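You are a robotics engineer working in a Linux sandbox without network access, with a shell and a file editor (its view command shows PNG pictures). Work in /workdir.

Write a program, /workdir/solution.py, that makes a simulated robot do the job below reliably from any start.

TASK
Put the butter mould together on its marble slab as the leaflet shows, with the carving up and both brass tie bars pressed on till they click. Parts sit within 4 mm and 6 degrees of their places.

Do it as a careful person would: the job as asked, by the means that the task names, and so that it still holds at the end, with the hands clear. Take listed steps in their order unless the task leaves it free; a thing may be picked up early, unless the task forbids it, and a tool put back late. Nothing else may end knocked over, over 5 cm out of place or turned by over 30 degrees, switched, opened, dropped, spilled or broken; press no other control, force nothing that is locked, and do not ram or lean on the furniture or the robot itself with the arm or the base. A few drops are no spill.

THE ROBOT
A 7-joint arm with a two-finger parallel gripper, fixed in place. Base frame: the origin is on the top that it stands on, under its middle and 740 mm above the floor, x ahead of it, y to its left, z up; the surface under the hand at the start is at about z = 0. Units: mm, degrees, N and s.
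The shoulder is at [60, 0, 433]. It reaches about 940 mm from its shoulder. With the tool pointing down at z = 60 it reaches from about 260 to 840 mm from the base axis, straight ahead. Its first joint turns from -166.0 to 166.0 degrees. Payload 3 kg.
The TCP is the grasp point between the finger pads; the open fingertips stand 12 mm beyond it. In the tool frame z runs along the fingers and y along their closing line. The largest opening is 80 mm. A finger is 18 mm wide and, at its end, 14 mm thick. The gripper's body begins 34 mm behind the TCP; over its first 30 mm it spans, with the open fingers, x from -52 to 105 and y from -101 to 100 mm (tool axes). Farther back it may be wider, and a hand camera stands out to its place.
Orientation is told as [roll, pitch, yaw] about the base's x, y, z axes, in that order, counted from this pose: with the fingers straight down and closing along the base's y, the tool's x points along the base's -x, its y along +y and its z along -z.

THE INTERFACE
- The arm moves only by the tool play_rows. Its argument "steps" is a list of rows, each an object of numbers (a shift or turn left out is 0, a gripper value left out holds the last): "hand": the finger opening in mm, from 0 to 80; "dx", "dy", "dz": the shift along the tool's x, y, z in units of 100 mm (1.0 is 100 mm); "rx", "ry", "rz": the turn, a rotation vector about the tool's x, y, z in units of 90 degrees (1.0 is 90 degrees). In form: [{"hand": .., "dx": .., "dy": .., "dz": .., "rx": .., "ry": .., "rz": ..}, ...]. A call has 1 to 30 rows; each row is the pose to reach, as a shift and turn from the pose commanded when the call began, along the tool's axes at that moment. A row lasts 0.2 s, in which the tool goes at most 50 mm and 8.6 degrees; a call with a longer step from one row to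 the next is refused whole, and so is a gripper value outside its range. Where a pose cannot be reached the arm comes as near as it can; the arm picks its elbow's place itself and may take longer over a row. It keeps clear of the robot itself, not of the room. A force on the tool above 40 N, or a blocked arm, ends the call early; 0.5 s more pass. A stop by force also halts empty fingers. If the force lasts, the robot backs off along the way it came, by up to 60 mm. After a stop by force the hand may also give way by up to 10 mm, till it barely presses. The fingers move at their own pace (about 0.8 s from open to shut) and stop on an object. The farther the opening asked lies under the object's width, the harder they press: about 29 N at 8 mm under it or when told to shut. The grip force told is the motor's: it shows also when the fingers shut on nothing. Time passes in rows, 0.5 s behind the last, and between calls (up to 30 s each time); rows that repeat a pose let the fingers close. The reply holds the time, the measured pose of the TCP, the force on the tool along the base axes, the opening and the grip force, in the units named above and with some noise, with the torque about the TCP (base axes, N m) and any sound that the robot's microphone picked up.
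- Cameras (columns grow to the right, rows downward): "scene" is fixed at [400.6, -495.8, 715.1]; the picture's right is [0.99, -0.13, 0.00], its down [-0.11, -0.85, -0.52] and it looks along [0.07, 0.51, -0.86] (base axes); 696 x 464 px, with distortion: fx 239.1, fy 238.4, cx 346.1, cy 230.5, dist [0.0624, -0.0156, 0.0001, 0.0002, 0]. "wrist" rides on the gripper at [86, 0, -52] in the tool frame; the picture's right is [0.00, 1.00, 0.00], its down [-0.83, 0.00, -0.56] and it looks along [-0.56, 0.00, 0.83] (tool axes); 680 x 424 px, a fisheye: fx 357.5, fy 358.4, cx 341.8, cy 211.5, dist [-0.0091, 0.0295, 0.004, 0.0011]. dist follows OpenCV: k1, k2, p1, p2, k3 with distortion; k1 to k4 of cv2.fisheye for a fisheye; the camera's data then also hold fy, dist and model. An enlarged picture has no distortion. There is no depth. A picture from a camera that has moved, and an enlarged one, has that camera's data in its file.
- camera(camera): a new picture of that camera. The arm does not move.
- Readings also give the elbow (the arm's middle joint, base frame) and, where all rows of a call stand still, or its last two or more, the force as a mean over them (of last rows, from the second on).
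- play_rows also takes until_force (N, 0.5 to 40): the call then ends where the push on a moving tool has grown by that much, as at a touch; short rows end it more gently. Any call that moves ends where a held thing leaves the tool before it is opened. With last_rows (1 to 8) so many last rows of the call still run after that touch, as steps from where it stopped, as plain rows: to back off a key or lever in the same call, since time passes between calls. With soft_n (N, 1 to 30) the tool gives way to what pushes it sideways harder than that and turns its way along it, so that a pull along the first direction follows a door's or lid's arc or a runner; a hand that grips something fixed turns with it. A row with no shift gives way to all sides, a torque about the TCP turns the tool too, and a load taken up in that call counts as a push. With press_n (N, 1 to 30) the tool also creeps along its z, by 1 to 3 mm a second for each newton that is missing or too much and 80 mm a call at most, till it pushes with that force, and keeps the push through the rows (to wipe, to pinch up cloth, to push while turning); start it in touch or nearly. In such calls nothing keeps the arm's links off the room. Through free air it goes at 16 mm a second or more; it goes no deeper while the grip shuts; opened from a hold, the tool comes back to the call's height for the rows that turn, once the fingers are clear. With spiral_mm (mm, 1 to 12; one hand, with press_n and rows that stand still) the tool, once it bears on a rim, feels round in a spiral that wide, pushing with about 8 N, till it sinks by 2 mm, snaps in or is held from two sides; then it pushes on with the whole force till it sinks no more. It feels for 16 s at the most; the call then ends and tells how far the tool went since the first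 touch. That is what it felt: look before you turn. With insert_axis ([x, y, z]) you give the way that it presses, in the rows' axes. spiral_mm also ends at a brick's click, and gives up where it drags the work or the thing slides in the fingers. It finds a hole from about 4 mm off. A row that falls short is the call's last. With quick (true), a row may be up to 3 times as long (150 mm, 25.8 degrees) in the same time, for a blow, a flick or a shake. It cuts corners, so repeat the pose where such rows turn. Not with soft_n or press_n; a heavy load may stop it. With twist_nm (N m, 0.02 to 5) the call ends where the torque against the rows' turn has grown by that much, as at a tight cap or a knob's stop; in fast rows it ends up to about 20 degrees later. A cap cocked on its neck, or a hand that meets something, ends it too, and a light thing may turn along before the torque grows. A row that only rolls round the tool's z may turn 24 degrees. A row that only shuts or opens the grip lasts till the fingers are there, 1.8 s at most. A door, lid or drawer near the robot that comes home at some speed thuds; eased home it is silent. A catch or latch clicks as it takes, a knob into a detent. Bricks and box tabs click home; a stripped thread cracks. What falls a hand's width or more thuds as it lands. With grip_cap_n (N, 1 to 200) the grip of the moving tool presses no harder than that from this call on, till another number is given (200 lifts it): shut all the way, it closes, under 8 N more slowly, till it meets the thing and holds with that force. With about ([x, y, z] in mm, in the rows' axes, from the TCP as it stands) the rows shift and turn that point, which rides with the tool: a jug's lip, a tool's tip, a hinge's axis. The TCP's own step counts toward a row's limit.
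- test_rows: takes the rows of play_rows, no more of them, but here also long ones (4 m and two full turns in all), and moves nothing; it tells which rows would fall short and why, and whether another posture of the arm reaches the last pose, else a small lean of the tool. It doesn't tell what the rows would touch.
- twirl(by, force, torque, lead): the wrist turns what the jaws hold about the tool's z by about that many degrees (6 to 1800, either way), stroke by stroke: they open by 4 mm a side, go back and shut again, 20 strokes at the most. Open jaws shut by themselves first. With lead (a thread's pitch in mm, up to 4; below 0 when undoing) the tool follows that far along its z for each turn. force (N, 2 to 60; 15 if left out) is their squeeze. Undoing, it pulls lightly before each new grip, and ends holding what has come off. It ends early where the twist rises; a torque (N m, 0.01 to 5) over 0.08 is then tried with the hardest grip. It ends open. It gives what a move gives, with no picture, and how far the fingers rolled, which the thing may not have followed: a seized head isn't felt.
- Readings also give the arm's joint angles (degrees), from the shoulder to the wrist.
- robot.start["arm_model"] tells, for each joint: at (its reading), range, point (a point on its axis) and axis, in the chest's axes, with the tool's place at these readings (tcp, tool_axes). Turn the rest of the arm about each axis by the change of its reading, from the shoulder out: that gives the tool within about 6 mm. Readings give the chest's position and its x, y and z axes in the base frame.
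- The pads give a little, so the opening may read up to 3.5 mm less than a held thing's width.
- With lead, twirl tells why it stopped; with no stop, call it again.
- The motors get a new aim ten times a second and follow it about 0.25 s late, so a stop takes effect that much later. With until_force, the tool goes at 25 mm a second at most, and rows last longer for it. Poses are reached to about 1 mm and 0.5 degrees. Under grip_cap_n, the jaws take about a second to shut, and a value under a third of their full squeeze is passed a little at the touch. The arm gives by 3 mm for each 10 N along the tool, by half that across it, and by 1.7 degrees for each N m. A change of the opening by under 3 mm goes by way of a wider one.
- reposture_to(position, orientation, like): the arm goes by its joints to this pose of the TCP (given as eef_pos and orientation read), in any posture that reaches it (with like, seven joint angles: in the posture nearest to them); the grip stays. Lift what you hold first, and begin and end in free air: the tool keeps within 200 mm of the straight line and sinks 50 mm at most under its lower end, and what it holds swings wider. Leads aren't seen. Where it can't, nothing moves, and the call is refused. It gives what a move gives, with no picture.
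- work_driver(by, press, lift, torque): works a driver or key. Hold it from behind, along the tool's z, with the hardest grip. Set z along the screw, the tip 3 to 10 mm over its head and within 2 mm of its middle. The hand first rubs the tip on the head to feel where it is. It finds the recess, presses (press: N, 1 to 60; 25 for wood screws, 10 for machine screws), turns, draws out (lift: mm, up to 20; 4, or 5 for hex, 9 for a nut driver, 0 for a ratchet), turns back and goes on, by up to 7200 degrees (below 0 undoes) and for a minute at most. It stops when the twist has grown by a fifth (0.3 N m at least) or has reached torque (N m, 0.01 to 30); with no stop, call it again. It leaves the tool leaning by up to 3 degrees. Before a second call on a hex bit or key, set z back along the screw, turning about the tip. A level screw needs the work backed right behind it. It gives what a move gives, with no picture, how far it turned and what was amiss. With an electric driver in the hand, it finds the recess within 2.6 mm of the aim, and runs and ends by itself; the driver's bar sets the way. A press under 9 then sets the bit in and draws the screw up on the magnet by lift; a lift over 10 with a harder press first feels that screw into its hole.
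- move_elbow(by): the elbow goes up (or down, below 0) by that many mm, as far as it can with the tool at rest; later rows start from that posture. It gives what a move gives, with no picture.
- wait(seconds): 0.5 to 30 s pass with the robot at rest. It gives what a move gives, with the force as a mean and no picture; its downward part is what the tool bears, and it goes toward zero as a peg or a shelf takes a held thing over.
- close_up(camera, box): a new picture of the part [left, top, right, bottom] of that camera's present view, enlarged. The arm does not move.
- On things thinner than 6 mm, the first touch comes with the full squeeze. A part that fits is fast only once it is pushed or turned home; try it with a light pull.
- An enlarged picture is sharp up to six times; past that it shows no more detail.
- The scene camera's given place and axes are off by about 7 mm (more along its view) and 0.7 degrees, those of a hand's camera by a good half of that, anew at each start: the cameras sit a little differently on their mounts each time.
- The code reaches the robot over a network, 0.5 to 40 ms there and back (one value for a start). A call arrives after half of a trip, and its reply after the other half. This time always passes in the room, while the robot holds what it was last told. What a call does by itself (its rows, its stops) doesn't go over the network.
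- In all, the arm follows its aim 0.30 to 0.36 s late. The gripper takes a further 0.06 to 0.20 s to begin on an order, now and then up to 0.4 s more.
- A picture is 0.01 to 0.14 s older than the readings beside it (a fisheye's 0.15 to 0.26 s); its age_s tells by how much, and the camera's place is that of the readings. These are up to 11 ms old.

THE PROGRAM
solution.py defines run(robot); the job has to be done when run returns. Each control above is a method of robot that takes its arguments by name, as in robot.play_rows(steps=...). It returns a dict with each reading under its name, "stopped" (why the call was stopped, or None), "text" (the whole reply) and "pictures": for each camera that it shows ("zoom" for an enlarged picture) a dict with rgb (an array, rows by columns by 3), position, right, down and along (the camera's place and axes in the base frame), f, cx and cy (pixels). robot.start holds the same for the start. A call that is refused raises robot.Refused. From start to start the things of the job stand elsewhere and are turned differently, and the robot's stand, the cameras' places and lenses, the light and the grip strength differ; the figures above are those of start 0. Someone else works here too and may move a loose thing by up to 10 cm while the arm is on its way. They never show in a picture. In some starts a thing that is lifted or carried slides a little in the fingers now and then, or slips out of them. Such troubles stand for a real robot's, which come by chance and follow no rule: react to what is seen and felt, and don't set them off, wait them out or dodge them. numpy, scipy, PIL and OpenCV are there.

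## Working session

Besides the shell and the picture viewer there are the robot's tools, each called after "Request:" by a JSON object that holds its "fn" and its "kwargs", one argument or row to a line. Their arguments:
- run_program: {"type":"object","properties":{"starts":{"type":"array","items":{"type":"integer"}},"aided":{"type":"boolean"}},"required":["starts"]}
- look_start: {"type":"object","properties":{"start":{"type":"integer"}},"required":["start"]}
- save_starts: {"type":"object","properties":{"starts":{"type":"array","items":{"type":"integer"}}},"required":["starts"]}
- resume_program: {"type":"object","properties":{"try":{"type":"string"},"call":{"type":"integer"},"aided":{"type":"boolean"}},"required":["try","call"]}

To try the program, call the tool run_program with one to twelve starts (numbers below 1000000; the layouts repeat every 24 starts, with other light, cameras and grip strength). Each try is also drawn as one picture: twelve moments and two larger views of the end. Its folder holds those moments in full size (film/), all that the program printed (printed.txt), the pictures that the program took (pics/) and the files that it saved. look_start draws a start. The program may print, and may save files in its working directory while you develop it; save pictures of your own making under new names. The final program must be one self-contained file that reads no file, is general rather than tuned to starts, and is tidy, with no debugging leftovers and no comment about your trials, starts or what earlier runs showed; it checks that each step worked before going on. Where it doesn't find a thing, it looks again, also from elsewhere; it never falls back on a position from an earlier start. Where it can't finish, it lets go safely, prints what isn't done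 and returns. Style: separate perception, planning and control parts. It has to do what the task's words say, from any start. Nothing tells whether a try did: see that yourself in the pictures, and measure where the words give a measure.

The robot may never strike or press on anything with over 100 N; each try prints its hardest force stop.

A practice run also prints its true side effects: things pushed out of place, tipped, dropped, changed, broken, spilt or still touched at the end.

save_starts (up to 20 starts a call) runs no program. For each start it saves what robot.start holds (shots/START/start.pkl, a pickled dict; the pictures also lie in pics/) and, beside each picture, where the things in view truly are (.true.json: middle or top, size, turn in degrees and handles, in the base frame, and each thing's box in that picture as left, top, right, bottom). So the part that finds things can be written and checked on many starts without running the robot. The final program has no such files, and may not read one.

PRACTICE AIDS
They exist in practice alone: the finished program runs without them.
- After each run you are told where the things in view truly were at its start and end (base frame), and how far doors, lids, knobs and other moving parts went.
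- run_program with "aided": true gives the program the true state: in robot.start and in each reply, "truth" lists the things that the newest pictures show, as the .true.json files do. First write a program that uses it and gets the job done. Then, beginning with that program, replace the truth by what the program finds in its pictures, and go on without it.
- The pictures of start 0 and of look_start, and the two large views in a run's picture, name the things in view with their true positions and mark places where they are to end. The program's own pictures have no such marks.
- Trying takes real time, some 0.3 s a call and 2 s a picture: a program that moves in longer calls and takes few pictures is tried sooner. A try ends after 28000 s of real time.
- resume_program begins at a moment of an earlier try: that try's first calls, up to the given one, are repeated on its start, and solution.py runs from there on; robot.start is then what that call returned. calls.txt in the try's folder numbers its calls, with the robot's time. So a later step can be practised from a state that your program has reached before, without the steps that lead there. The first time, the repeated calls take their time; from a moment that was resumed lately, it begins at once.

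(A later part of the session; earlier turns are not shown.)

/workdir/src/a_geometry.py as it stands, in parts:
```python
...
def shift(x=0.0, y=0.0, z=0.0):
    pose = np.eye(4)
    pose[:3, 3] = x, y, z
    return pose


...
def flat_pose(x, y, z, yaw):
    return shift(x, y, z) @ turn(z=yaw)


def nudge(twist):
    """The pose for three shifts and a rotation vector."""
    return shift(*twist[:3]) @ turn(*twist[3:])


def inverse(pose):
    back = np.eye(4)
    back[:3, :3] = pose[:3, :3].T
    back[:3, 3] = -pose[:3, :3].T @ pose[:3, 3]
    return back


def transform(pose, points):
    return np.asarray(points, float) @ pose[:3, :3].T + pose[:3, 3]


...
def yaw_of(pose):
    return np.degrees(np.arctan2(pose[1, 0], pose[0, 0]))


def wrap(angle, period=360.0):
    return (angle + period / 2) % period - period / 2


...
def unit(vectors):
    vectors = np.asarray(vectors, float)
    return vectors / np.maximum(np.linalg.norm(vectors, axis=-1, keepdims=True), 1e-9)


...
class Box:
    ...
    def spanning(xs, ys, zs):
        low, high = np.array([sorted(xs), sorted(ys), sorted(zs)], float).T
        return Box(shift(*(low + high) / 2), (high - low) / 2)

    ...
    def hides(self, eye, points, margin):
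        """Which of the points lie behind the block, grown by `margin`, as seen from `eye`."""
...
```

```bash
cd /workdir; cat > src/b_models.py <<'E'

# ======================================================================================
# Part models.  A part's frame has its origin in the middle of its underside, x along its length.
# ======================================================================================

SLAB_TOP = 22.0
BOARD_HEIGHT = 52.0
STAND_FLOOR = 6.0
POST_X, POST_Y, POST_TOP = 75.0, 39.0, 85.0
GROOVE_X = 60.0
EDGE_SPACING = 3.0


@dataclass
class Shape:
    """A part's size, colour, solid blocks, and the edges that pictures are matched against."""
    name: str
    size: tuple
    material: str
    blocks: list
    rounding: float = 0.3
    edges: list = field(default_factory=list)

    def add_edge(self, start, end, face, other_face):
        """A straight edge between two faces, given by their outward normals."""
        start, end = np.array(start, float), np.array(end, float)
        count = max(2, int(np.linalg.norm(end - start) / EDGE_SPACING))
        for share in (np.arange(count) + 0.5) / count:
            self.edges.append([start + share * (end - start), unit(end - start), face, other_face])

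    def add_prism(self, outline, low, high):
        """The edges of an upright prism over a counter-clockwise outline."""
        corners = np.array([(x, y, 0.0) for x, y in outline])
        normals = np.cross(unit(np.roll(corners, -1, axis=0) - corners), UP)
        for i, corner in enumerate(corners):
            following = corners[(i + 1) % len(corners)]
            inset = unit(following - corner) * 1.0
            self.add_edge(corner + inset + high * UP, following - inset + high * UP, UP, normals[i])
            self.add_edge(corner + inset + low * UP, following - inset + low * UP, -UP, normals[i])
            if np.cross(normals[i - 1], normals[i])[2] > 0:
                self.add_edge(corner + (low + 1) * UP, corner + (high - 1) * UP, normals[i - 1], normals[i])
        return self


def block_shape(name, length, width, height, material, rounding=0.3, outline=None):
    x, y = length / 2, width / 2
    shape = Shape(name, (length, width, height), material, [Box.spanning((-x, x), (-y, y), (0, height))], rounding)
    return shape.add_prism(outline or [(-x, -y), (x, -y), (x, y), (-x, y)], 0, height)


def slab_shape():
    shape = block_shape("marble slab", 220, 140, SLAB_TOP, "marble", 1.0)
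    for x, y in itertools.product((-POST_X, POST_X), (-POST_Y, POST_Y)):
        shape.blocks.append(Box.spanning((x - 3, x + 3), (y - 3, y + 3), (SLAB_TOP, POST_TOP)))
    return shape


def side_board_shape():
    """The grooves are in the +y face."""
    inner, outer = GROOVE_X - 6, GROOVE_X + 6
    half = [(85, -9), (85, 9), (outer, 9), (outer, 4), (inner, 4), (inner, 9)]
    return block_shape("side board", 170, 18, BOARD_HEIGHT, "wood", outline=half + [(-x, y) for x, y in half[::-1]])


def press_shape():
    shape = block_shape("butter press", 107, 57, 10, "wood", 0.8)
    shape.blocks += [Box.spanning((-10, 10), (-10, 10), (10, 50)), Box.spanning((-16, 16), (-16, 16), (50, 74))]
    return shape


SLAB = slab_shape()
PLATE = block_shape("carved plate", 108, 58, 16, "wood")
SIDE = side_board_shape()
END = block_shape("end board", 68, 10, BOARD_HEIGHT, "dark wood")
BAR = block_shape("tie bar", 96, 16, 16, "brass")
PRESS = press_shape()

E
cat > src/c_vision.py <<'E'

# ======================================================================================
# Perception: pictures, colours and edge matching
# ======================================================================================


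class Lens:
    """What is learnt about one camera during the job: its mounting error and its colour cast."""

    def __init__(self):
        self.mount = np.zeros(6)
        self.table_tint = np.array([-0.13, -0.16])


class View:
    """One picture with its camera."""

    def __init__(self, picture, lens, covers=()):
        self.lens = lens
        self.covers = list(covers)
        self.rgb = cv2.GaussianBlur(np.asarray(picture["rgb"], np.float32), (0, 0), 0.7)
        self.height, self.width = self.rgb.shape[:2]
        self.focal = np.array([picture["f"], picture.get("fy", picture["f"])], float)
        self.centre = np.array([picture["cx"], picture["cy"]], float)
        self.fisheye = np.array(picture["dist"], float) if picture.get("model") == "fisheye" else None
        left, _, right = np.linalg.svd(np.column_stack([picture["right"], picture["down"], picture["along"]]))
        self.given = shift(*picture["position"])
        self.given[:3, :3] = left @ right

    def pose(self, mount=None):
        return self.given @ nudge(self.lens.mount if mount is None else mount)

    def eye(self):
        return self.pose()[:3, 3]

    def project(self, points, mount=None):
        local = transform(inverse(self.pose(mount)), points)
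        depth = np.maximum(local[..., 2:], 1e-3)
        if self.fisheye is None:
            return self.centre + self.focal * local[..., :2] / depth
        radius = np.maximum(np.linalg.norm(local[..., :2], axis=-1, keepdims=True), 1e-6)
        angle = np.arctan2(radius, depth)
        bent = angle * (1 + sum(k * angle ** (2 * i + 2) for i, k in enumerate(self.fisheye)))
        return self.centre + self.focal * local[..., :2] * bent / radius

    def contains(self, pixels, border=2.0):
        return ((pixels >= border) & (pixels <= np.array([self.width, self.height]) - 1 - border)).all(axis=-1)

    def sees(self, points, blocks=(), margin=1.0):
        seen = self.contains(self.project(points))
        eye = self.eye()
        for block in itertools.chain(self.covers, blocks):
            seen &= ~block.hides(eye, points, margin)
        return seen

    def colours(self, pixels):
        """The colours at a two-dimensional array of pixel places."""
        return cv2.remap(self.rgb, pixels.astype(np.float32), None, cv2.INTER_LINEAR, borderMode=cv2.BORDER_REPLICATE)


def ramp(value, low, high):
    return np.clip((value - low) / (high - low), 0, 1)


def tint(colours):
    """Redness and blueness, as log ratios to green."""
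    logs = np.log(colours + 4)
    return np.stack([logs[..., 0] - logs[..., 1], logs[..., 2] - logs[..., 1]], axis=-1)


def likeness(material, colours, lens):
    """How much (0 to 1) the hues look like a material, judged against the green of the table."""
    red, blue = np.moveaxis(tint(colours) - lens.table_tint, -1, 0)
    if material == "table":
        return ramp(red, 0.11, 0.06) * ramp(blue, -0.2, -0.12)
    if material == "marble":
        return ramp(red, 0.04, 0.1) * ramp(red, 0.28, 0.22) * ramp(blue, 0.0, 0.06)
    if material == "paper":
        return ramp(red, 0.07, 0.11) * ramp(red, 0.28, 0.22) * ramp(blue, -0.08, -0.02)
    if material == "brass":
        return ramp(red, 0.0, 0.1) * ramp(blue, -0.16, -0.26)
    return ramp(red, 0.18, 0.26) * ramp(blue, -0.3, -0.2)


class EdgeProbe:
    """How strongly a picture changes along a line across each visible edge point of a part."""

    STEP = 0.5

    def __init__(self, view, shape, pose, reach, blocks=()):
        self.view = view
        points, along, face, other = np.moveaxis(np.array(shape.edges, float), 1, 0)
        eye = transform(inverse(pose), view.eye())
        sight = unit(eye - points)
        facing = np.stack([(face * sight).sum(axis=1), (other * sight).sum(axis=1)])
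        outline = facing.min(axis=0) <= 0
        across = unit(np.cross(along, sight))
        across *= np.sign((across * (face + other)).sum(axis=1, keepdims=True) + 1e-9)
        points = points + shape.rounding * (np.where(outline[:, None], across, unit(face + other)) - face - other)

        grazing = ((facing > 0) & (facing < 0.06)).any(axis=0)
        keep = (facing.max(axis=0) > 0) & ~grazing & (np.abs((along * sight).sum(axis=1)) < 0.95)
        keep &= view.sees(transform(pose, points), blocks)
        for block in shape.blocks[1:]:
            keep &= ~block.hides(eye, points, 1.0)
        self.points, self.outline = points[keep], outline[keep]
        self.count = len(self.points)
        if not self.count:
            return

        self.pixels = view.project(transform(pose, self.points))
        tangent = unit(view.project(transform(pose, self.points + along[keep])) - self.pixels)
        outward = view.project(transform(pose, self.points + across[keep])) - self.pixels
        self.normals = tangent[:, ::-1] * (-1, 1)
        self.scale = (self.normals * outward).sum(axis=1)
        self.normals *= np.sign(self.scale)[:, None]
        self.scale = np.abs(self.scale)
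        self._measure(shape.material, tangent, reach)

    def _measure(self, material, tangent, reach):
        """Edge strength (0 to 1) over the offsets, in pixels; the part's colour must lie just inside."""
        self.half = int(np.ceil((reach * self.scale.max() + 4) / self.STEP))
        self.offsets = np.arange(-self.half, self.half + 1) * self.STEP
        line = self.pixels[:, None] + self.offsets[:, None] * self.normals[:, None]
        colours = np.mean([self.view.colours(line + k * (self.scale[:, None] * tangent)[:, None])
                           for k in np.linspace(-1, 1, 5)], axis=0)
        change = ndimage.gaussian_filter1d(colours, 1.5, axis=1, order=1) / self.STEP
        grey = change.mean(axis=2, keepdims=True)
        self.change = np.linalg.norm(grey + 2.5 * (change - grey), axis=2) / np.sqrt(3)
        contrast = self.change / (20 + np.median(colours.mean(axis=2), axis=1, keepdims=True))
        inside = np.roll(likeness(material, colours, self.view.lens), 5, axis=1)
        self.strength = contrast ** 2 / (contrast ** 2 + 0.02 ** 2) * (0.25 + 0.75 * inside)
        self.strength *= self.view.contains(line)
        self.peaks = (self.change >= np.roll(self.change, 1, axis=1)) & (self.change > np.roll(self.change, -1, axis=1))
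        self.peaks[:, :2] = self.peaks[:, -2:] = False

    def displacement(self, pose, mount=None):
        """How far, in pixels, each edge point lies along its line when the part has this pose."""
        return ((self.view.project(transform(pose, self.points), mount) - self.pixels) * self.normals).sum(axis=1)

    def votes(self, displacements, slack):
        """Mean edge strength near the given displacements (one row of them for each trial pose)."""
        width = int(2 * slack * np.median(self.scale) / self.STEP) | 1
        ridge = ndimage.maximum_filter1d(self.strength * self.peaks, width, axis=1)
        ridge = ndimage.uniform_filter1d(ridge, width, axis=1)
        index = np.clip(np.rint(displacements / self.STEP).astype(int) + self.half, 0, 2 * self.half)
        return ridge[np.arange(self.count), index]

    def match(self, displacement, tolerance):
        """The offset and the strength of the best edge near each displacement."""
        spread = np.maximum(tolerance * self.scale, 1.0)[:, None]
        merit = self.peaks * self.strength * np.sqrt(self.change)
        merit = merit * np.exp(-0.5 * ((self.offsets - displacement[:, None]) / spread) ** 2)
        rows, best = np.arange(self.count), np.clip(merit.argmax(axis=1), 1, 2 * self.half - 1)
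        before, here, after = (self.change[rows, best + k] for k in (-1, 0, 1))
        fraction = np.clip(0.5 * (before - after) / np.minimum(before - 2 * here + after, -1e-6), -1, 1)
        found = self.offsets[best] + fraction * self.STEP
        near = np.clip(1 - ((found - displacement) / (2 * spread[:, 0])) ** 2, 0, 1) ** 2
        return found, self.strength[rows, best] * self.peaks[rows, best] * near


def slopes(function, size):
    """The value of a function at zero and its derivatives there."""
    value = function(np.zeros(size))
    return value, np.stack([(function(0.01 * step) - value) / 0.01 for step in np.eye(size)], axis=-1)


@dataclass
class Fit:
    pose: np.ndarray
    support: float = 0.0        # share of the visible edge points that found an edge in the pictures
    count: int = 0              # visible edge points
    doubt: float = np.inf       # how far the part's corners could be off, given the edges that were found


def make_probes(views, shape, pose, reach, blocks):
    probes = (EdgeProbe(view, shape, pose, reach, blocks) for view in views)
    return [probe for probe in probes if probe.count]


def search_pose(shape, pose, views, ranges, blocks=()):
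    """The pose, within `ranges` (three shifts and three turns of the part), whose edges get the most votes."""
    ranges = np.array(ranges, float)
    lever = np.r_[1, 1, 1, np.full(3, np.radians(shape.size[0] / 2))]
    travel = ranges * lever
    probes = make_probes(views, shape, pose, np.linalg.norm(travel[:3]) + travel[3:].max(), blocks)
    if not probes:
        return pose
    step = max(0.8, (np.prod(2 * travel[travel > 0]) / 6000) ** (1 / np.count_nonzero(travel)))
    axes = [np.linspace(-r, r, 2 * int(np.ceil(t / step)) + 1) for r, t in zip(ranges, travel)]
    trials = np.stack(np.meshgrid(*axes), axis=-1).reshape(-1, 6).astype(np.float32)
    votes = 0
    for probe in probes:
        _, slope = slopes(lambda twist: probe.displacement(pose @ nudge(twist)), 6)
        votes = votes + probe.votes(trials @ slope.T.astype(np.float32), 0.6 * step).sum(axis=1)
    votes = votes * (1 - 0.03 * np.linalg.norm(trials / np.maximum(ranges, 1e-6), axis=1))
    return pose @ nudge(trials[votes.argmax()].astype(float))


def refine_pose(shape, pose, views, freedom, blocks=()):
    """Pulls the model's edges onto the pictures' edges; `freedom` is the expected error of each coordinate."""
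    probes = make_probes(views, shape, pose, 4.0, blocks)
    if not probes:
        return Fit(pose)
    stiffness = np.diag(1 / np.maximum(np.array(freedom, float), 1e-3) ** 2)
    total = np.zeros(6)
    for tolerance in (1.5, 1.0, 0.7, 0.5, 0.4, 0.4):
        normal, pull, weights = stiffness.copy(), -stiffness @ total, []
        for probe in probes:
            value, slope = slopes(lambda twist: probe.displacement(pose @ nudge(twist)), 6)
            found, weight = probe.match(value, tolerance)
            weights.append(weight)
            weight = weight * np.where(probe.outline, 1.0, 0.5) / (1.0 + (0.7 * probe.scale) ** 2)
            normal += slope.T @ (slope * weight[:, None])
            pull += slope.T @ (weight * (found - value))
        twist = np.linalg.solve(normal, pull)
        pose, total = pose @ nudge(twist), total + twist
    lever = np.r_[1, 1, 1, np.full(3, np.radians(shape.size[0] / 2))]
    doubt = np.sqrt(np.diag(np.linalg.inv(normal))) * lever
    weights = np.concatenate(weights)
    return Fit(pose, float(weights.mean()), len(weights), float(doubt.max()))


def fit_lying(shape, pose, views, reach, blocks=()):
    """Locates a part that rests level at a known height."""
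    swing = min(20.0, 0.7 * np.degrees(reach / (shape.size[0] / 2)))
    pose = search_pose(shape, pose, views, (reach, reach, 0, 0, 0, swing), blocks)
    return refine_pose(shape, pose, views, (10, 10, 0, 0, 0, 10), blocks)


def calibrate_mount(lens, slab_pose, views, blocks=()):
    """Finds the camera's mounting error, and the slab's pose, from views of the slab from several sides."""
    stiffness = np.diag(1 / np.array([20, 20, 10, 4, 4, 8, 0.5, 0.5, 0.5]) ** 2)
    planar = [0, 1, 5]

    def displacement(probe, step):
        twist = np.zeros(6)
        twist[planar] = step[:3]
        return probe.displacement(slab_pose @ nudge(twist), lens.mount + step[3:])

    for tolerance in (2.0, 1.0, 0.6, 0.5, 0.5):
        normal, pull = stiffness.copy(), -stiffness @ np.r_[0, 0, 0, lens.mount]
        weights = []
        for view in views:
            guess = slab_pose
            if tolerance > 0.9:
                guess = search_pose(SLAB, guess, [view], (7 * tolerance, 7 * tolerance, 0, 0, 0, 2), blocks)
                guess = refine_pose(SLAB, guess, [view], (5, 5, 8, 0, 0, 2), blocks).pose
            for probe in make_probes([view], SLAB, guess, 4.0, blocks):
                found, weight = probe.match(np.zeros(probe.count), min(tolerance, 1.0))
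                weights.append(weight)
                weight = weight * np.where(probe.outline, 1.0, 0.3) / (1.0 + (0.7 * probe.scale) ** 2)
                value, slope = slopes(lambda step: displacement(probe, step), 9)
                normal += slope.T @ (slope * weight[:, None])
                pull += slope.T @ (weight * (found - value))
        step = np.linalg.solve(normal, pull)
        slab_pose = slab_pose @ flat_pose(step[0], step[1], 0, step[2])
        lens.mount = lens.mount + step[3:]
    weights = np.concatenate(weights)
    return Fit(slab_pose, float(weights.mean()), len(weights), 0.0)

E
cat > dev.py <<'E'
import glob,pickle,sys,time,os
for _f in sorted(glob.glob('/workdir/src/*.py')): exec(compile(open(_f).read(),_f,'exec'))
from PIL import Image
np.set_printoptions(precision=2,suppress=True,linewidth=170)
SH={'marble slab':SLAB,'carved plate':PLATE,'grooved side board':SIDE,'dark end board':END,'brass tie bar':BAR,'butter press':PRESS}
def true_pose(t):
    return flat_pose(*t['centre'][:2],t['foot_top_z'][0],t['yaw']+(90 if t['name'] in('dark end board','brass tie bar') else 0))
def draw(view,shape,pose,img=None,blocks=(),tol=0.5):
    img=view.rgb.astype(np.uint8).copy() if img is None else img
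    p=EdgeProbe(view,shape,pose,3,blocks)
    if p.count:
        f,w=p.match(np.zeros(p.count),tol)
        for q,ww in zip(p.pixels,w): cv2.circle(img,tuple((q*16).round().astype(int)),20,(int(255*(1-ww)),0 if ww<.5 else 255,255 if ww>=.5 else 0),-1,cv2.LINE_AA,4)
    return img
def montage(ims,path,cols,size=None):
    ims=[Image.fromarray(i) for i in ims]
    if size:
        for i in ims: i.thumbnail((size,size))
    w=max(i.size[0] for i in ims); h=max(i.size[1] for i in ims)
    W=Image.new('RGB',(w*cols,h*((len(ims)+cols-1)//cols)))
    for k,i in enumerate(ims): W.paste(i,((k%cols)*w,(k//cols)*h))
    W.save(path)
def table_tint(views):
    T=np.concatenate([tint(v.rgb[::4,::4]).reshape(-1,2) for v in views]); T=T[(T[:,0]<-0.04)&(T[:,1]<0.02)]
    return np.median(T,0)
E
cat > dev_fit1.py <<'E'
from dev import *
ims=[]; cal={}
for f in sorted(glob.glob('runs/0*/survey.pkl')):
    views,zooms=pickle.load(open(f,'rb')); lens=Lens(); lens.table_tint=table_tint([View(v['pic'],lens) for v in views])
    Z=[z for z in zooms if 'slab' in z['thing']['name']]; T=true_pose(Z[0]['thing'])
    t0=time.time(); fit=calibrate_mount(lens,T@shift(4,-3),[View(z['pic'],lens) for z in Z])
    print(f,lens.mount,fit.pose[:2,3]-T[:2,3],round(wrap(yaw_of(fit.pose)-yaw_of(T)),2),round(fit.support,2),round(time.time()-t0,1))
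    cal[f]=(lens.mount,lens.table_tint,fit.pose)
    for z in zooms:
        t=z['thing']
        if 'slab' in t['name']: continue
        v=View(z['pic'],lens)
        ts=[t]
        if 'stand' in t['name']:
            ts=list({tuple(np.array(u['centre'])//15):u for w in views for u in w['truth'] if 'end' in u['name']}.values())
        img=None
        for t in ts:
            T=true_pose(t); sh=SH[t['name']]; t0=time.time()
            ft=fit_lying(sh,T@flat_pose(4,-4,0,3),[v],10); img=draw(v,sh,ft.pose,img)
            print('    %-14s'%sh.name,ft.pose[:2,3]-T[:2,3],'%.2f sup %.2f n %d doubt %.2f  %.2fs'%(wrap(yaw_of(ft.pose)-yaw_of(T)),ft.support,ft.count,ft.doubt,time.time()-t0))
        ims.append(img)
pickle.dump(cal,open('cal.pkl','wb'))
montage(ims[7:19],'v/fits.png',4,500)
E
python3 dev_fit1.py
```

```text
runs/009_start6/survey.pkl [-0.14  1.51  9.62 -0.36  0.35  0.58] [ 1.24 -0.31] -0.49 0.91 1.6
    carved plate   [ 2.33 -1.72] -0.32 sup 0.90 n 171 doubt 0.13  0.11s
    butter press   [ 2.17 -0.14] -0.14 sup 0.74 n 127 doubt 0.15  0.08s
    tie bar        [2.87 0.17] -0.38 sup 0.90 n 117 doubt 0.21  0.08s
    tie bar        [1.46 0.41] -0.02 sup 0.85 n 105 doubt 0.29  0.07s
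    side board     [ 1.45 -1.64] -0.58 sup 0.83 n 297 doubt 0.17  0.15s
    side board     [ 2.31 -1.45] -0.11 sup 0.77 n 270 doubt 0.16  0.16s
    end board      [-0.69 -4.58] -0.85 sup 0.63 n 70 doubt 0.66  0.05s
    end board      [-0.31 -2.36] -0.07 sup 0.66 n 70 doubt 0.62  0.05s
runs/010_start1/survey.pkl [-0.57 -0.3   3.34 -0.29  0.47 -0.06] [0.02 0.85] -0.07 0.87 1.5
    carved plate   [-0.79  2.28] -0.33 sup 0.78 n 149 doubt 0.16  0.11s
    butter press   [-1.77  1.62] -0.49 sup 0.75 n 148 doubt 0.15  0.08s
    tie bar        [-2.23  0.39] -0.69 sup 0.89 n 109 doubt 0.21  0.07s
    tie bar        [-1.92  1.87] -0.73 sup 0.76 n 117 doubt 0.23  0.08s
    side board     [-0.    0.47] 0.01 sup 0.76 n 229 doubt 0.14  0.12s
    side board     [-0.79 -1.47] -0.39 sup 0.78 n 297 doubt 0.16  0.24s
    end board      [-1.53  0.26] -0.54 sup 0.89 n 50 doubt 0.48  0.04s
    end board      [-2.18  0.74] -0.17 sup 0.72 n 72 doubt 0.43  0.05s
runs/010_start11/survey.pkl [ 4.17 -0.75 -2.88  0.12 -0.14  0.34] [-0.52 -0.55] -0.3 0.86 1.2
    tie bar        [-2.3  -0.06] -0.53 sup 0.76 n 109 doubt 0.20  0.08s
    butter press   [-1.79 -0.59] -0.51 sup 0.93 n 146 doubt 0.14  0.09s
    tie bar        [-2.66  0.01] -0.80 sup 0.69 n 117 doubt 0.32  0.09s
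    side board     [ 0.31 -0.05] -0.36 sup 0.47 n 270 doubt 0.22  0.15s
runs/010_start14/survey.pkl [-2.36 -3.   -2.73  0.16 -0.45 -0.07] [1.53 0.19] -0.62 0.84 1.1
    butter press   [1.52 1.16] -0.38 sup 0.93 n 109 doubt 0.18  0.06s
    tie bar        [1.65 0.57] -0.09 sup 0.84 n 109 doubt 0.30  0.06s
    tie bar        [2.43 0.59] -0.44 sup 0.91 n 109 doubt 0.27  0.06s
    side board     [ 1.52 -0.14] 0.16 sup 0.74 n 276 doubt 0.14  0.10s
    side board     [ 1.66 -1.38] -0.82 sup 0.69 n 276 doubt 0.18  0.11s
    end board      [1.13 0.37] 0.40 sup 0.60 n 102 doubt 0.25  0.04s
    end board      [-6.9  -3.28] 0.61 sup 0.54 n 68 doubt 0.56  0.03s
runs/010_start19/survey.pkl [-2.98 -0.02 -4.21 -0.47  0.31 -0.17] [ 1.12 -0.35] -0.09 0.94 1.3
    butter press   [ 1.53 -0.87] 0.26 sup 0.80 n 139 doubt 0.17  0.10s
    tie bar        [0.68 0.15] -0.31 sup 0.99 n 70 doubt 0.26  0.05s
    tie bar        [ 1.84 -0.79] -0.52 sup 0.85 n 109 doubt 0.20  0.08s
    carved plate   [1.83 0.43] -0.02 sup 0.86 n 149 doubt 0.16  0.11s
    side board     [ 1.77 -0.35] -0.10 sup 0.49 n 297 doubt 0.14  0.25s
    side board     [ 0.65 -0.44] 0.23 sup 0.63 n 236 doubt 0.14  0.13s
    end board      [ 0.85 -0.43] -0.32 sup 0.55 n 80 doubt 0.31  0.05s
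    end board      [ 1.   -0.14] 0.57 sup 0.77 n 72 doubt 0.36  0.04s
runs/010_start2/survey.pkl [ 3.09 -1.1  -4.61 -0.24 -0.19 -0.27] [ 0.34 -1.16] -0.18 0.89 1.4
    carved plate   [ 0.85 -0.88] 0.07 sup 0.97 n 106 doubt 0.15  0.06s
    butter press   [ 0.29 -1.09] 0.31 sup 0.88 n 139 doubt 0.16  0.10s
    tie bar        [ 0.8  -1.76] -0.46 sup 0.95 n 43 doubt 0.27  0.05s
    tie bar        [-0.11 -0.09] -0.53 sup 0.78 n 109 doubt 0.22  0.09s
    side board     [ 0.87 -0.69] -0.18 sup 0.64 n 276 doubt 0.18  0.23s
    side board     [ 0.48 -0.65] -0.19 sup 0.79 n 276 doubt 0.15  0.19s
runs/010_start21/survey.pkl [ 0.39  0.97  4.68  0.28 -0.06 -0.18] [0.66 0.6 ] -0.14 0.86 1.4
    carved plate   [-0.14  1.16] -0.20 sup 0.89 n 163 doubt 0.13  0.10s
    butter press   [0.16 0.2 ] 0.25 sup 0.88 n 150 doubt 0.15  0.09s
    tie bar        [-0.11  1.1 ] 0.08 sup 0.73 n 117 doubt 0.27  0.09s
    tie bar        [0.79 1.59] 0.35 sup 0.86 n 109 doubt 0.21  0.08s
    side board     [-0.44  0.76] 0.02 sup 0.75 n 236 doubt 0.13  0.16s
runs/010_start3/survey.pkl [ 1.6  -3.33 -0.37  0.17 -0.31  0.1 ] [-1.58  0.59] -0.37 0.87 1.7
    side board     [-1.44 -0.54] -0.33 sup 0.81 n 94 doubt 0.21  0.07s
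    side board     [-1.59  0.92] -0.21 sup 0.85 n 216 doubt 0.18  0.11s
    end board      [-1.82  0.62] -1.01 sup 0.63 n 72 doubt 0.37  0.05s
    end board      [-1.72  0.5 ] 0.15 sup 0.51 n 72 doubt 0.37  0.05s
    carved plate   [-1.46  1.25] -0.40 sup 0.61 n 124 doubt 0.18  0.08s
    butter press   [-0.77  0.91] 0.01 sup 0.71 n 147 doubt 0.16  0.09s
    tie bar        [-1.03  0.42] -0.62 sup 0.46 n 117 doubt 0.26  0.08s
    tie bar        [-2.03 -0.28] -0.31 sup 0.49 n 117 doubt 0.39  0.08s
```

View /workdir/v/fits.png

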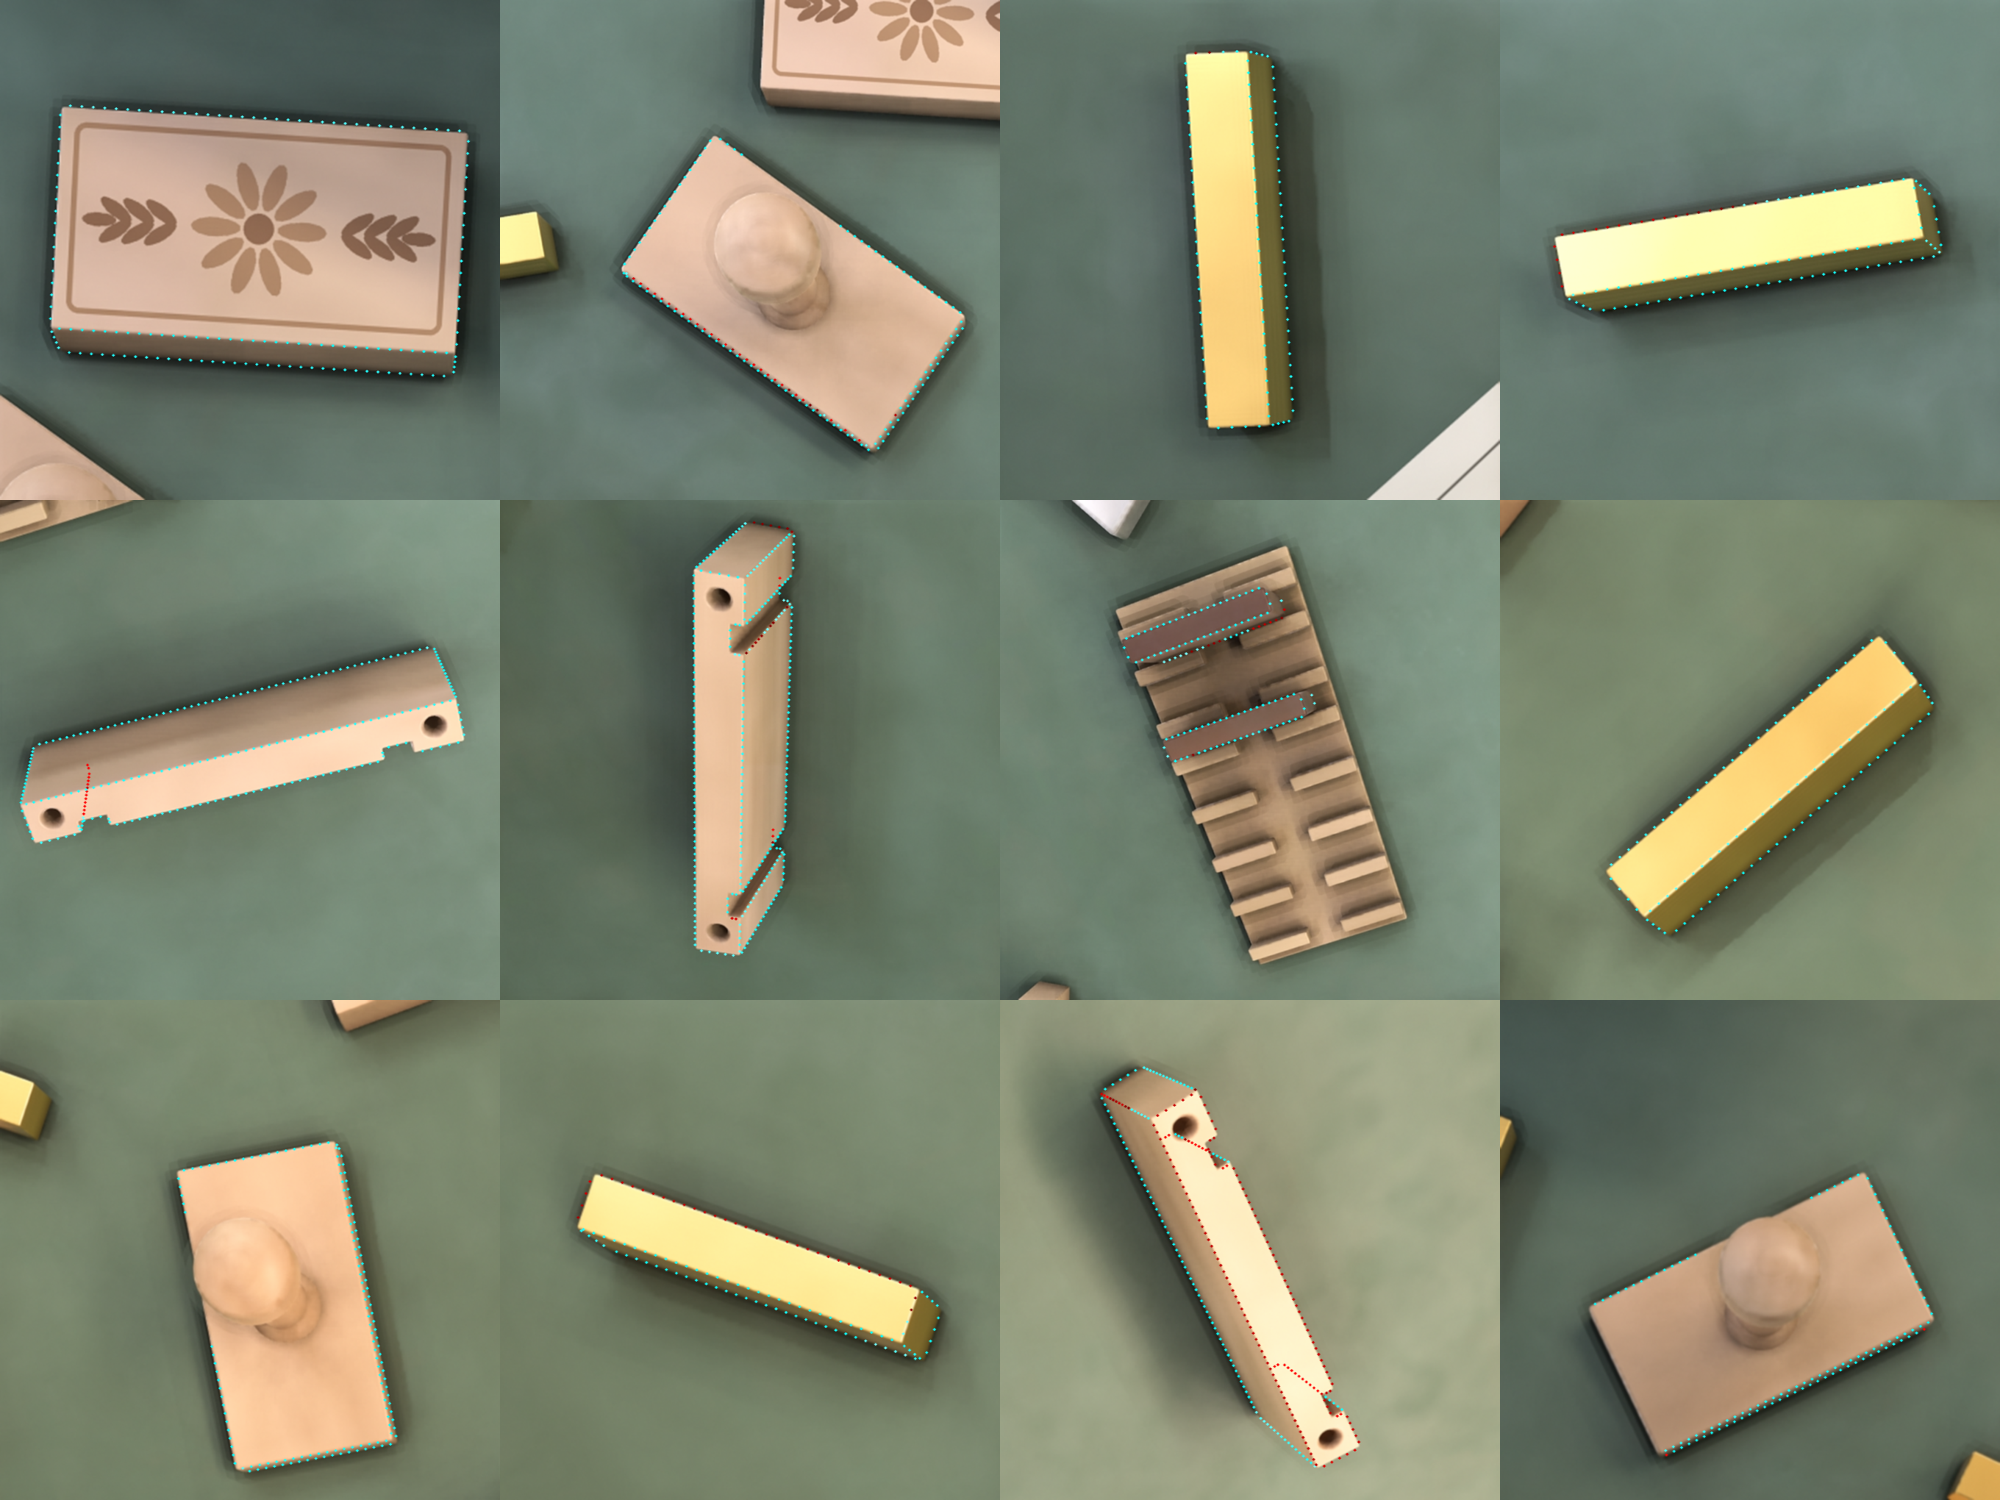

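```bash
cd /workdir; cat >> dev.py <<'E'
def ortho(view,pose,xr,yr,z,ppm=10,grid=5):
    xs=np.arange(xr[0],xr[1],1/ppm); ys=np.arange(yr[1],yr[0],-1/ppm)
    X,Y=np.meshgrid(xs,ys); P=transform(pose,np.dstack([X,Y,np.full_like(X,z)]))
    im=view.colours(view.project(P)).clip(0,255).astype(np.uint8)
    if grid:
        for x in range(int(np.ceil(xr[0]/grid))*grid,int(xr[1]),grid):
            u=int(round((x-xr[0])*ppm)); im[::4,u]=(255,0,0); cv2.putText(im,str(x),(u+1,10),0,0.35,(255,255,0))
        for y in range(int(np.ceil(yr[0]/grid))*grid+grid,int(yr[1]),grid):
            u=int(round((yr[1]-y)*ppm)); im[min(u,len(im)-1),::4]=(255,0,0); cv2.putText(im,str(y),(1,u-1),0,0.35,(255,255,0))
    return im
E
cat > dev_dims.py <<'E'
from dev import *
cal=pickle.load(open('cal.pkl','rb'))
f='runs/010_start1/survey.pkl'; views,zooms=pickle.load(open(f,'rb')); lens=Lens(); lens.mount,lens.table_tint,S=cal[f]
ims=[]
v=View(pickle.load(open('runs/005_start1/slab.pkl','rb'))[0],lens); S=refine_pose(SLAB,S,[v],(3,3,0,0,0,1)).pose
ims.append(ortho(v,S,(55,95),(20,60),85)); ims.append(ortho(v,S,(-95,-55),(-60,-20),85)); ims.append(ortho(v,S,(-95,-55),(-60,-20),22)); ims.append(ortho(v,S,(10,50),(-20,20),26))
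v=View(pickle.load(open('runs/005_start1/side2.pkl','rb'))[0],lens); T=fit_lying(SIDE,flat_pose(464,646,0,64),[v],6).pose
ims.append(ortho(v,T,(48,88),(-20,20),52)); ims.append(ortho(v,T,(-88,-48),(-20,20),52))
v=View(pickle.load(open('runs/005_start1/stand.pkl','rb'))[0],lens); T=flat_pose(264,491.5,0,-87.2)
ims.append(ortho(v,T,(-100,0),(-50,50),18,4,10));ims.append(ortho(v,T,(0,100),(-50,50),18,4,10))
montage(ims,'v/dims.png',4)
ims=[]
for f in ('runs/010_start1/survey.pkl','runs/009_start6/survey.pkl','runs/010_start3/survey.pkl','runs/010_start19/survey.pkl'):
    views,zooms=pickle.load(open(f,'rb')); lens=Lens(); lens.mount,lens.table_tint,S=cal[f]
    for k in range(4):
        v=View(views[k]['pic'],lens); ims.append(ortho(v,np.eye(4),(-200,300),(-250,250),100,0.8,50))
montage(ims,'v/plate.png',4)
E
python3 dev_dims.py
```

```text
(no output)
```

View /workdir/v/dims.png

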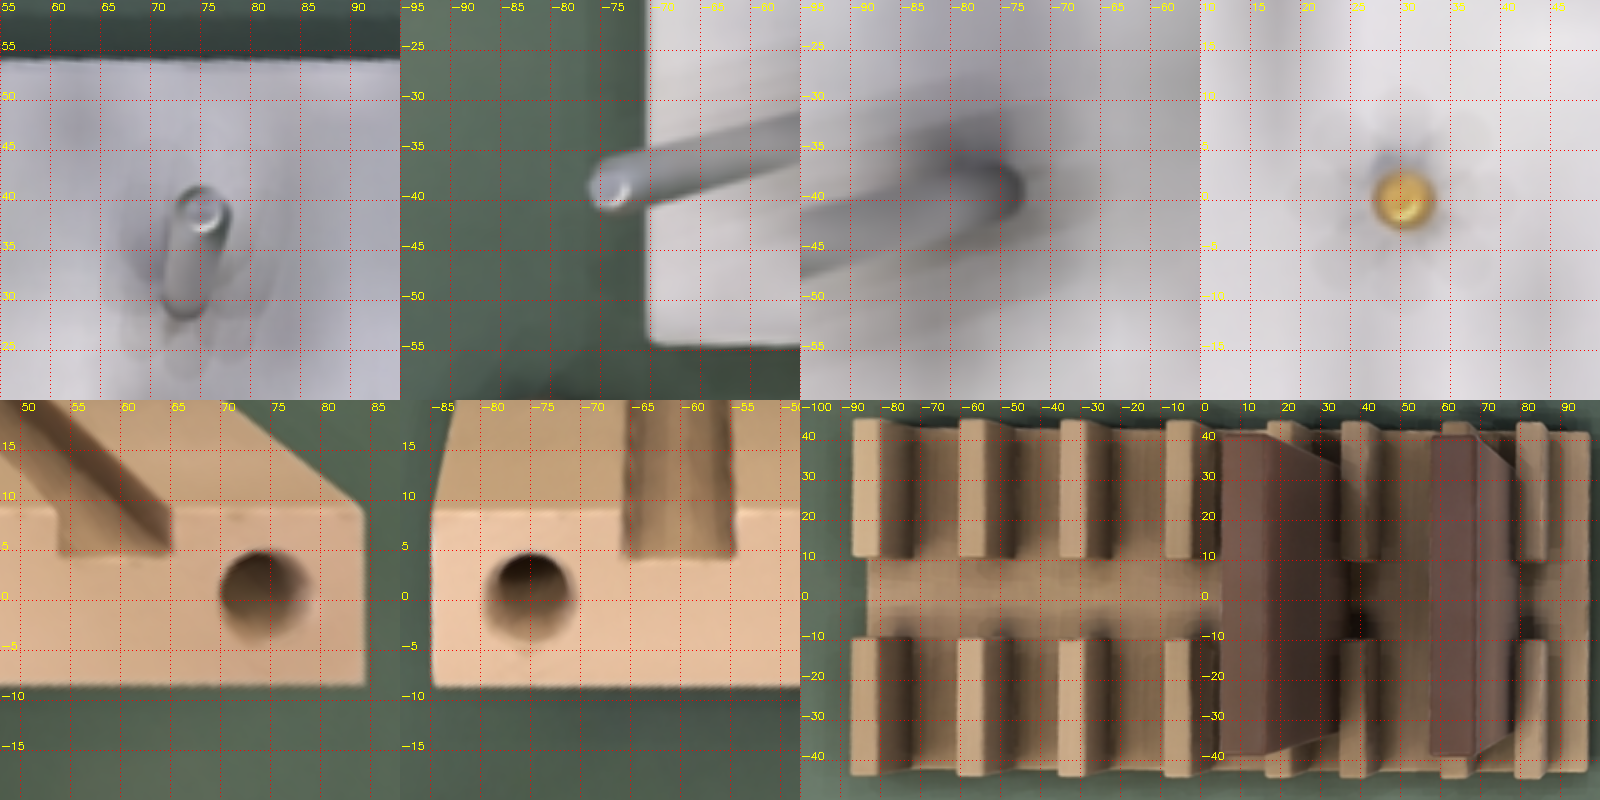

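View /workdir/v/plate.png

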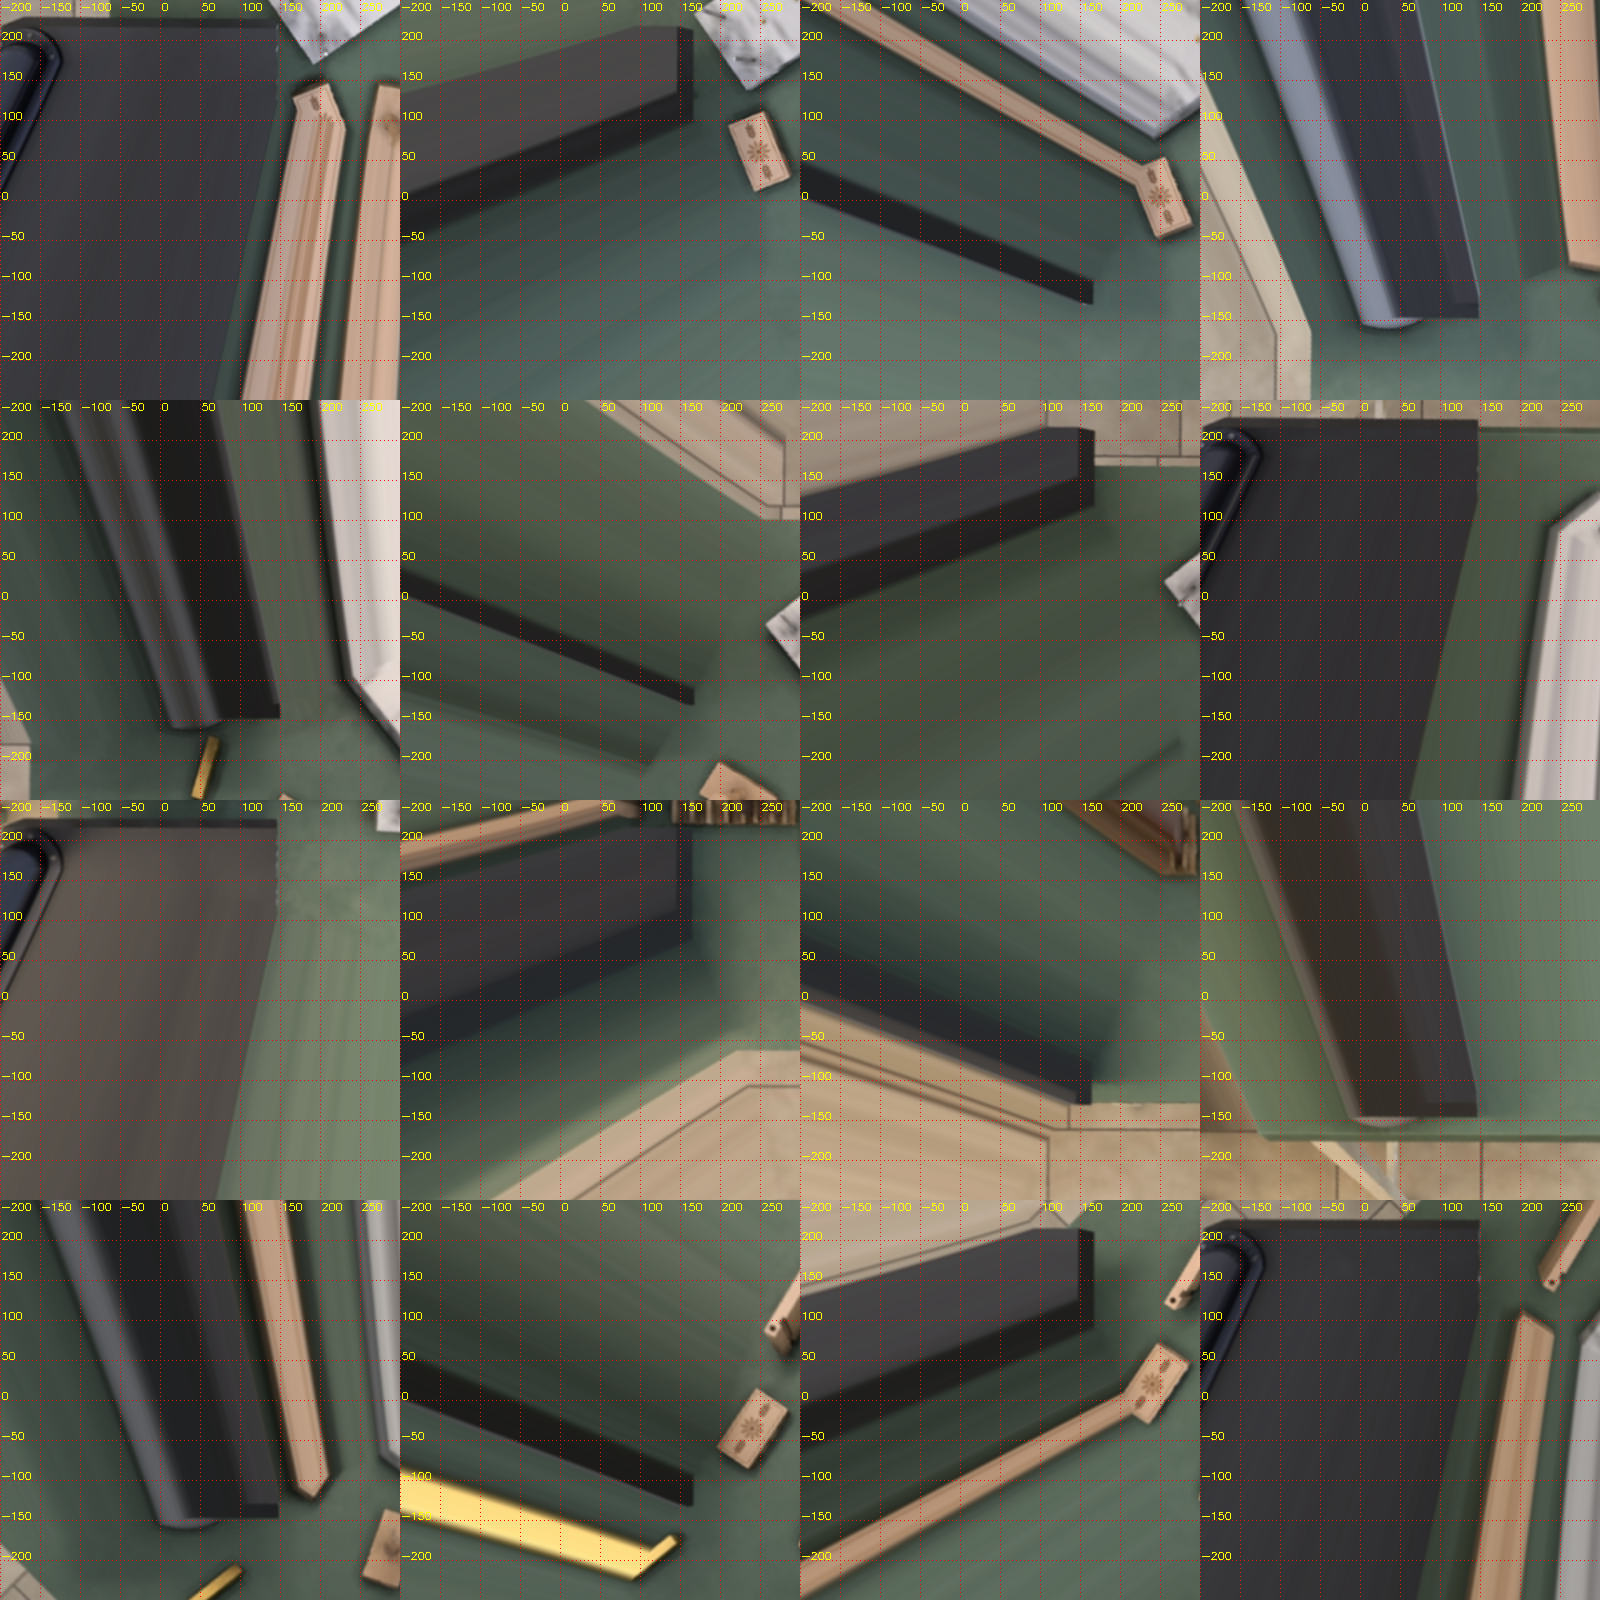

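```bash
cd /workdir; cat > dev_col.py <<'E'
from dev import *
from scipy.optimize import least_squares
cal=pickle.load(open('cal.pkl','rb'))
ims=[]
for f in cal:
    views,zooms=pickle.load(open(f,'rb')); lens=Lens(); lens.mount,lens.table_tint,S=cal[f]
    for z in zooms:
        if 'stand' in z['thing']['name']:
            v=View(z['pic'],lens); t=tint(cv2.GaussianBlur(v.rgb,(0,0),2))-lens.table_tint
            a=cv2.applyColorMap((ramp(t[...,0]+2*t[...,1],0,0.5)*255).astype(np.uint8),cv2.COLORMAP_JET)[...,::-1]
            ims+= [v.rgb.astype(np.uint8),a.copy()]
montage(ims,'v/col.png',6,330)
ims=[]
for f in list(cal)[:3]:
    views,zooms=pickle.load(open(f,'rb')); lens=Lens(); lens.mount,lens.table_tint,S=cal[f]
    t=[u for w in views for u in w['truth'] if 'leaf' in u['name']][0]; T=flat_pose(*t['centre'][:2],0,t['yaw'])
    vs=[View(w['pic'],lens) for w in views]
    v=min(vs,key=lambda v:np.linalg.norm(v.project(transform(T,[0,0,100]))-[340,200]))
    ims+=[ortho(v,T,(-260,260),(-160,160),0,1.2,20),ortho(v,T,(-260,260),(-160,160),265,1.2,20)]
montage(ims[:4],'v/leafgeo.png',2)
E
python3 dev_col.py
```

```text
(no output)
```

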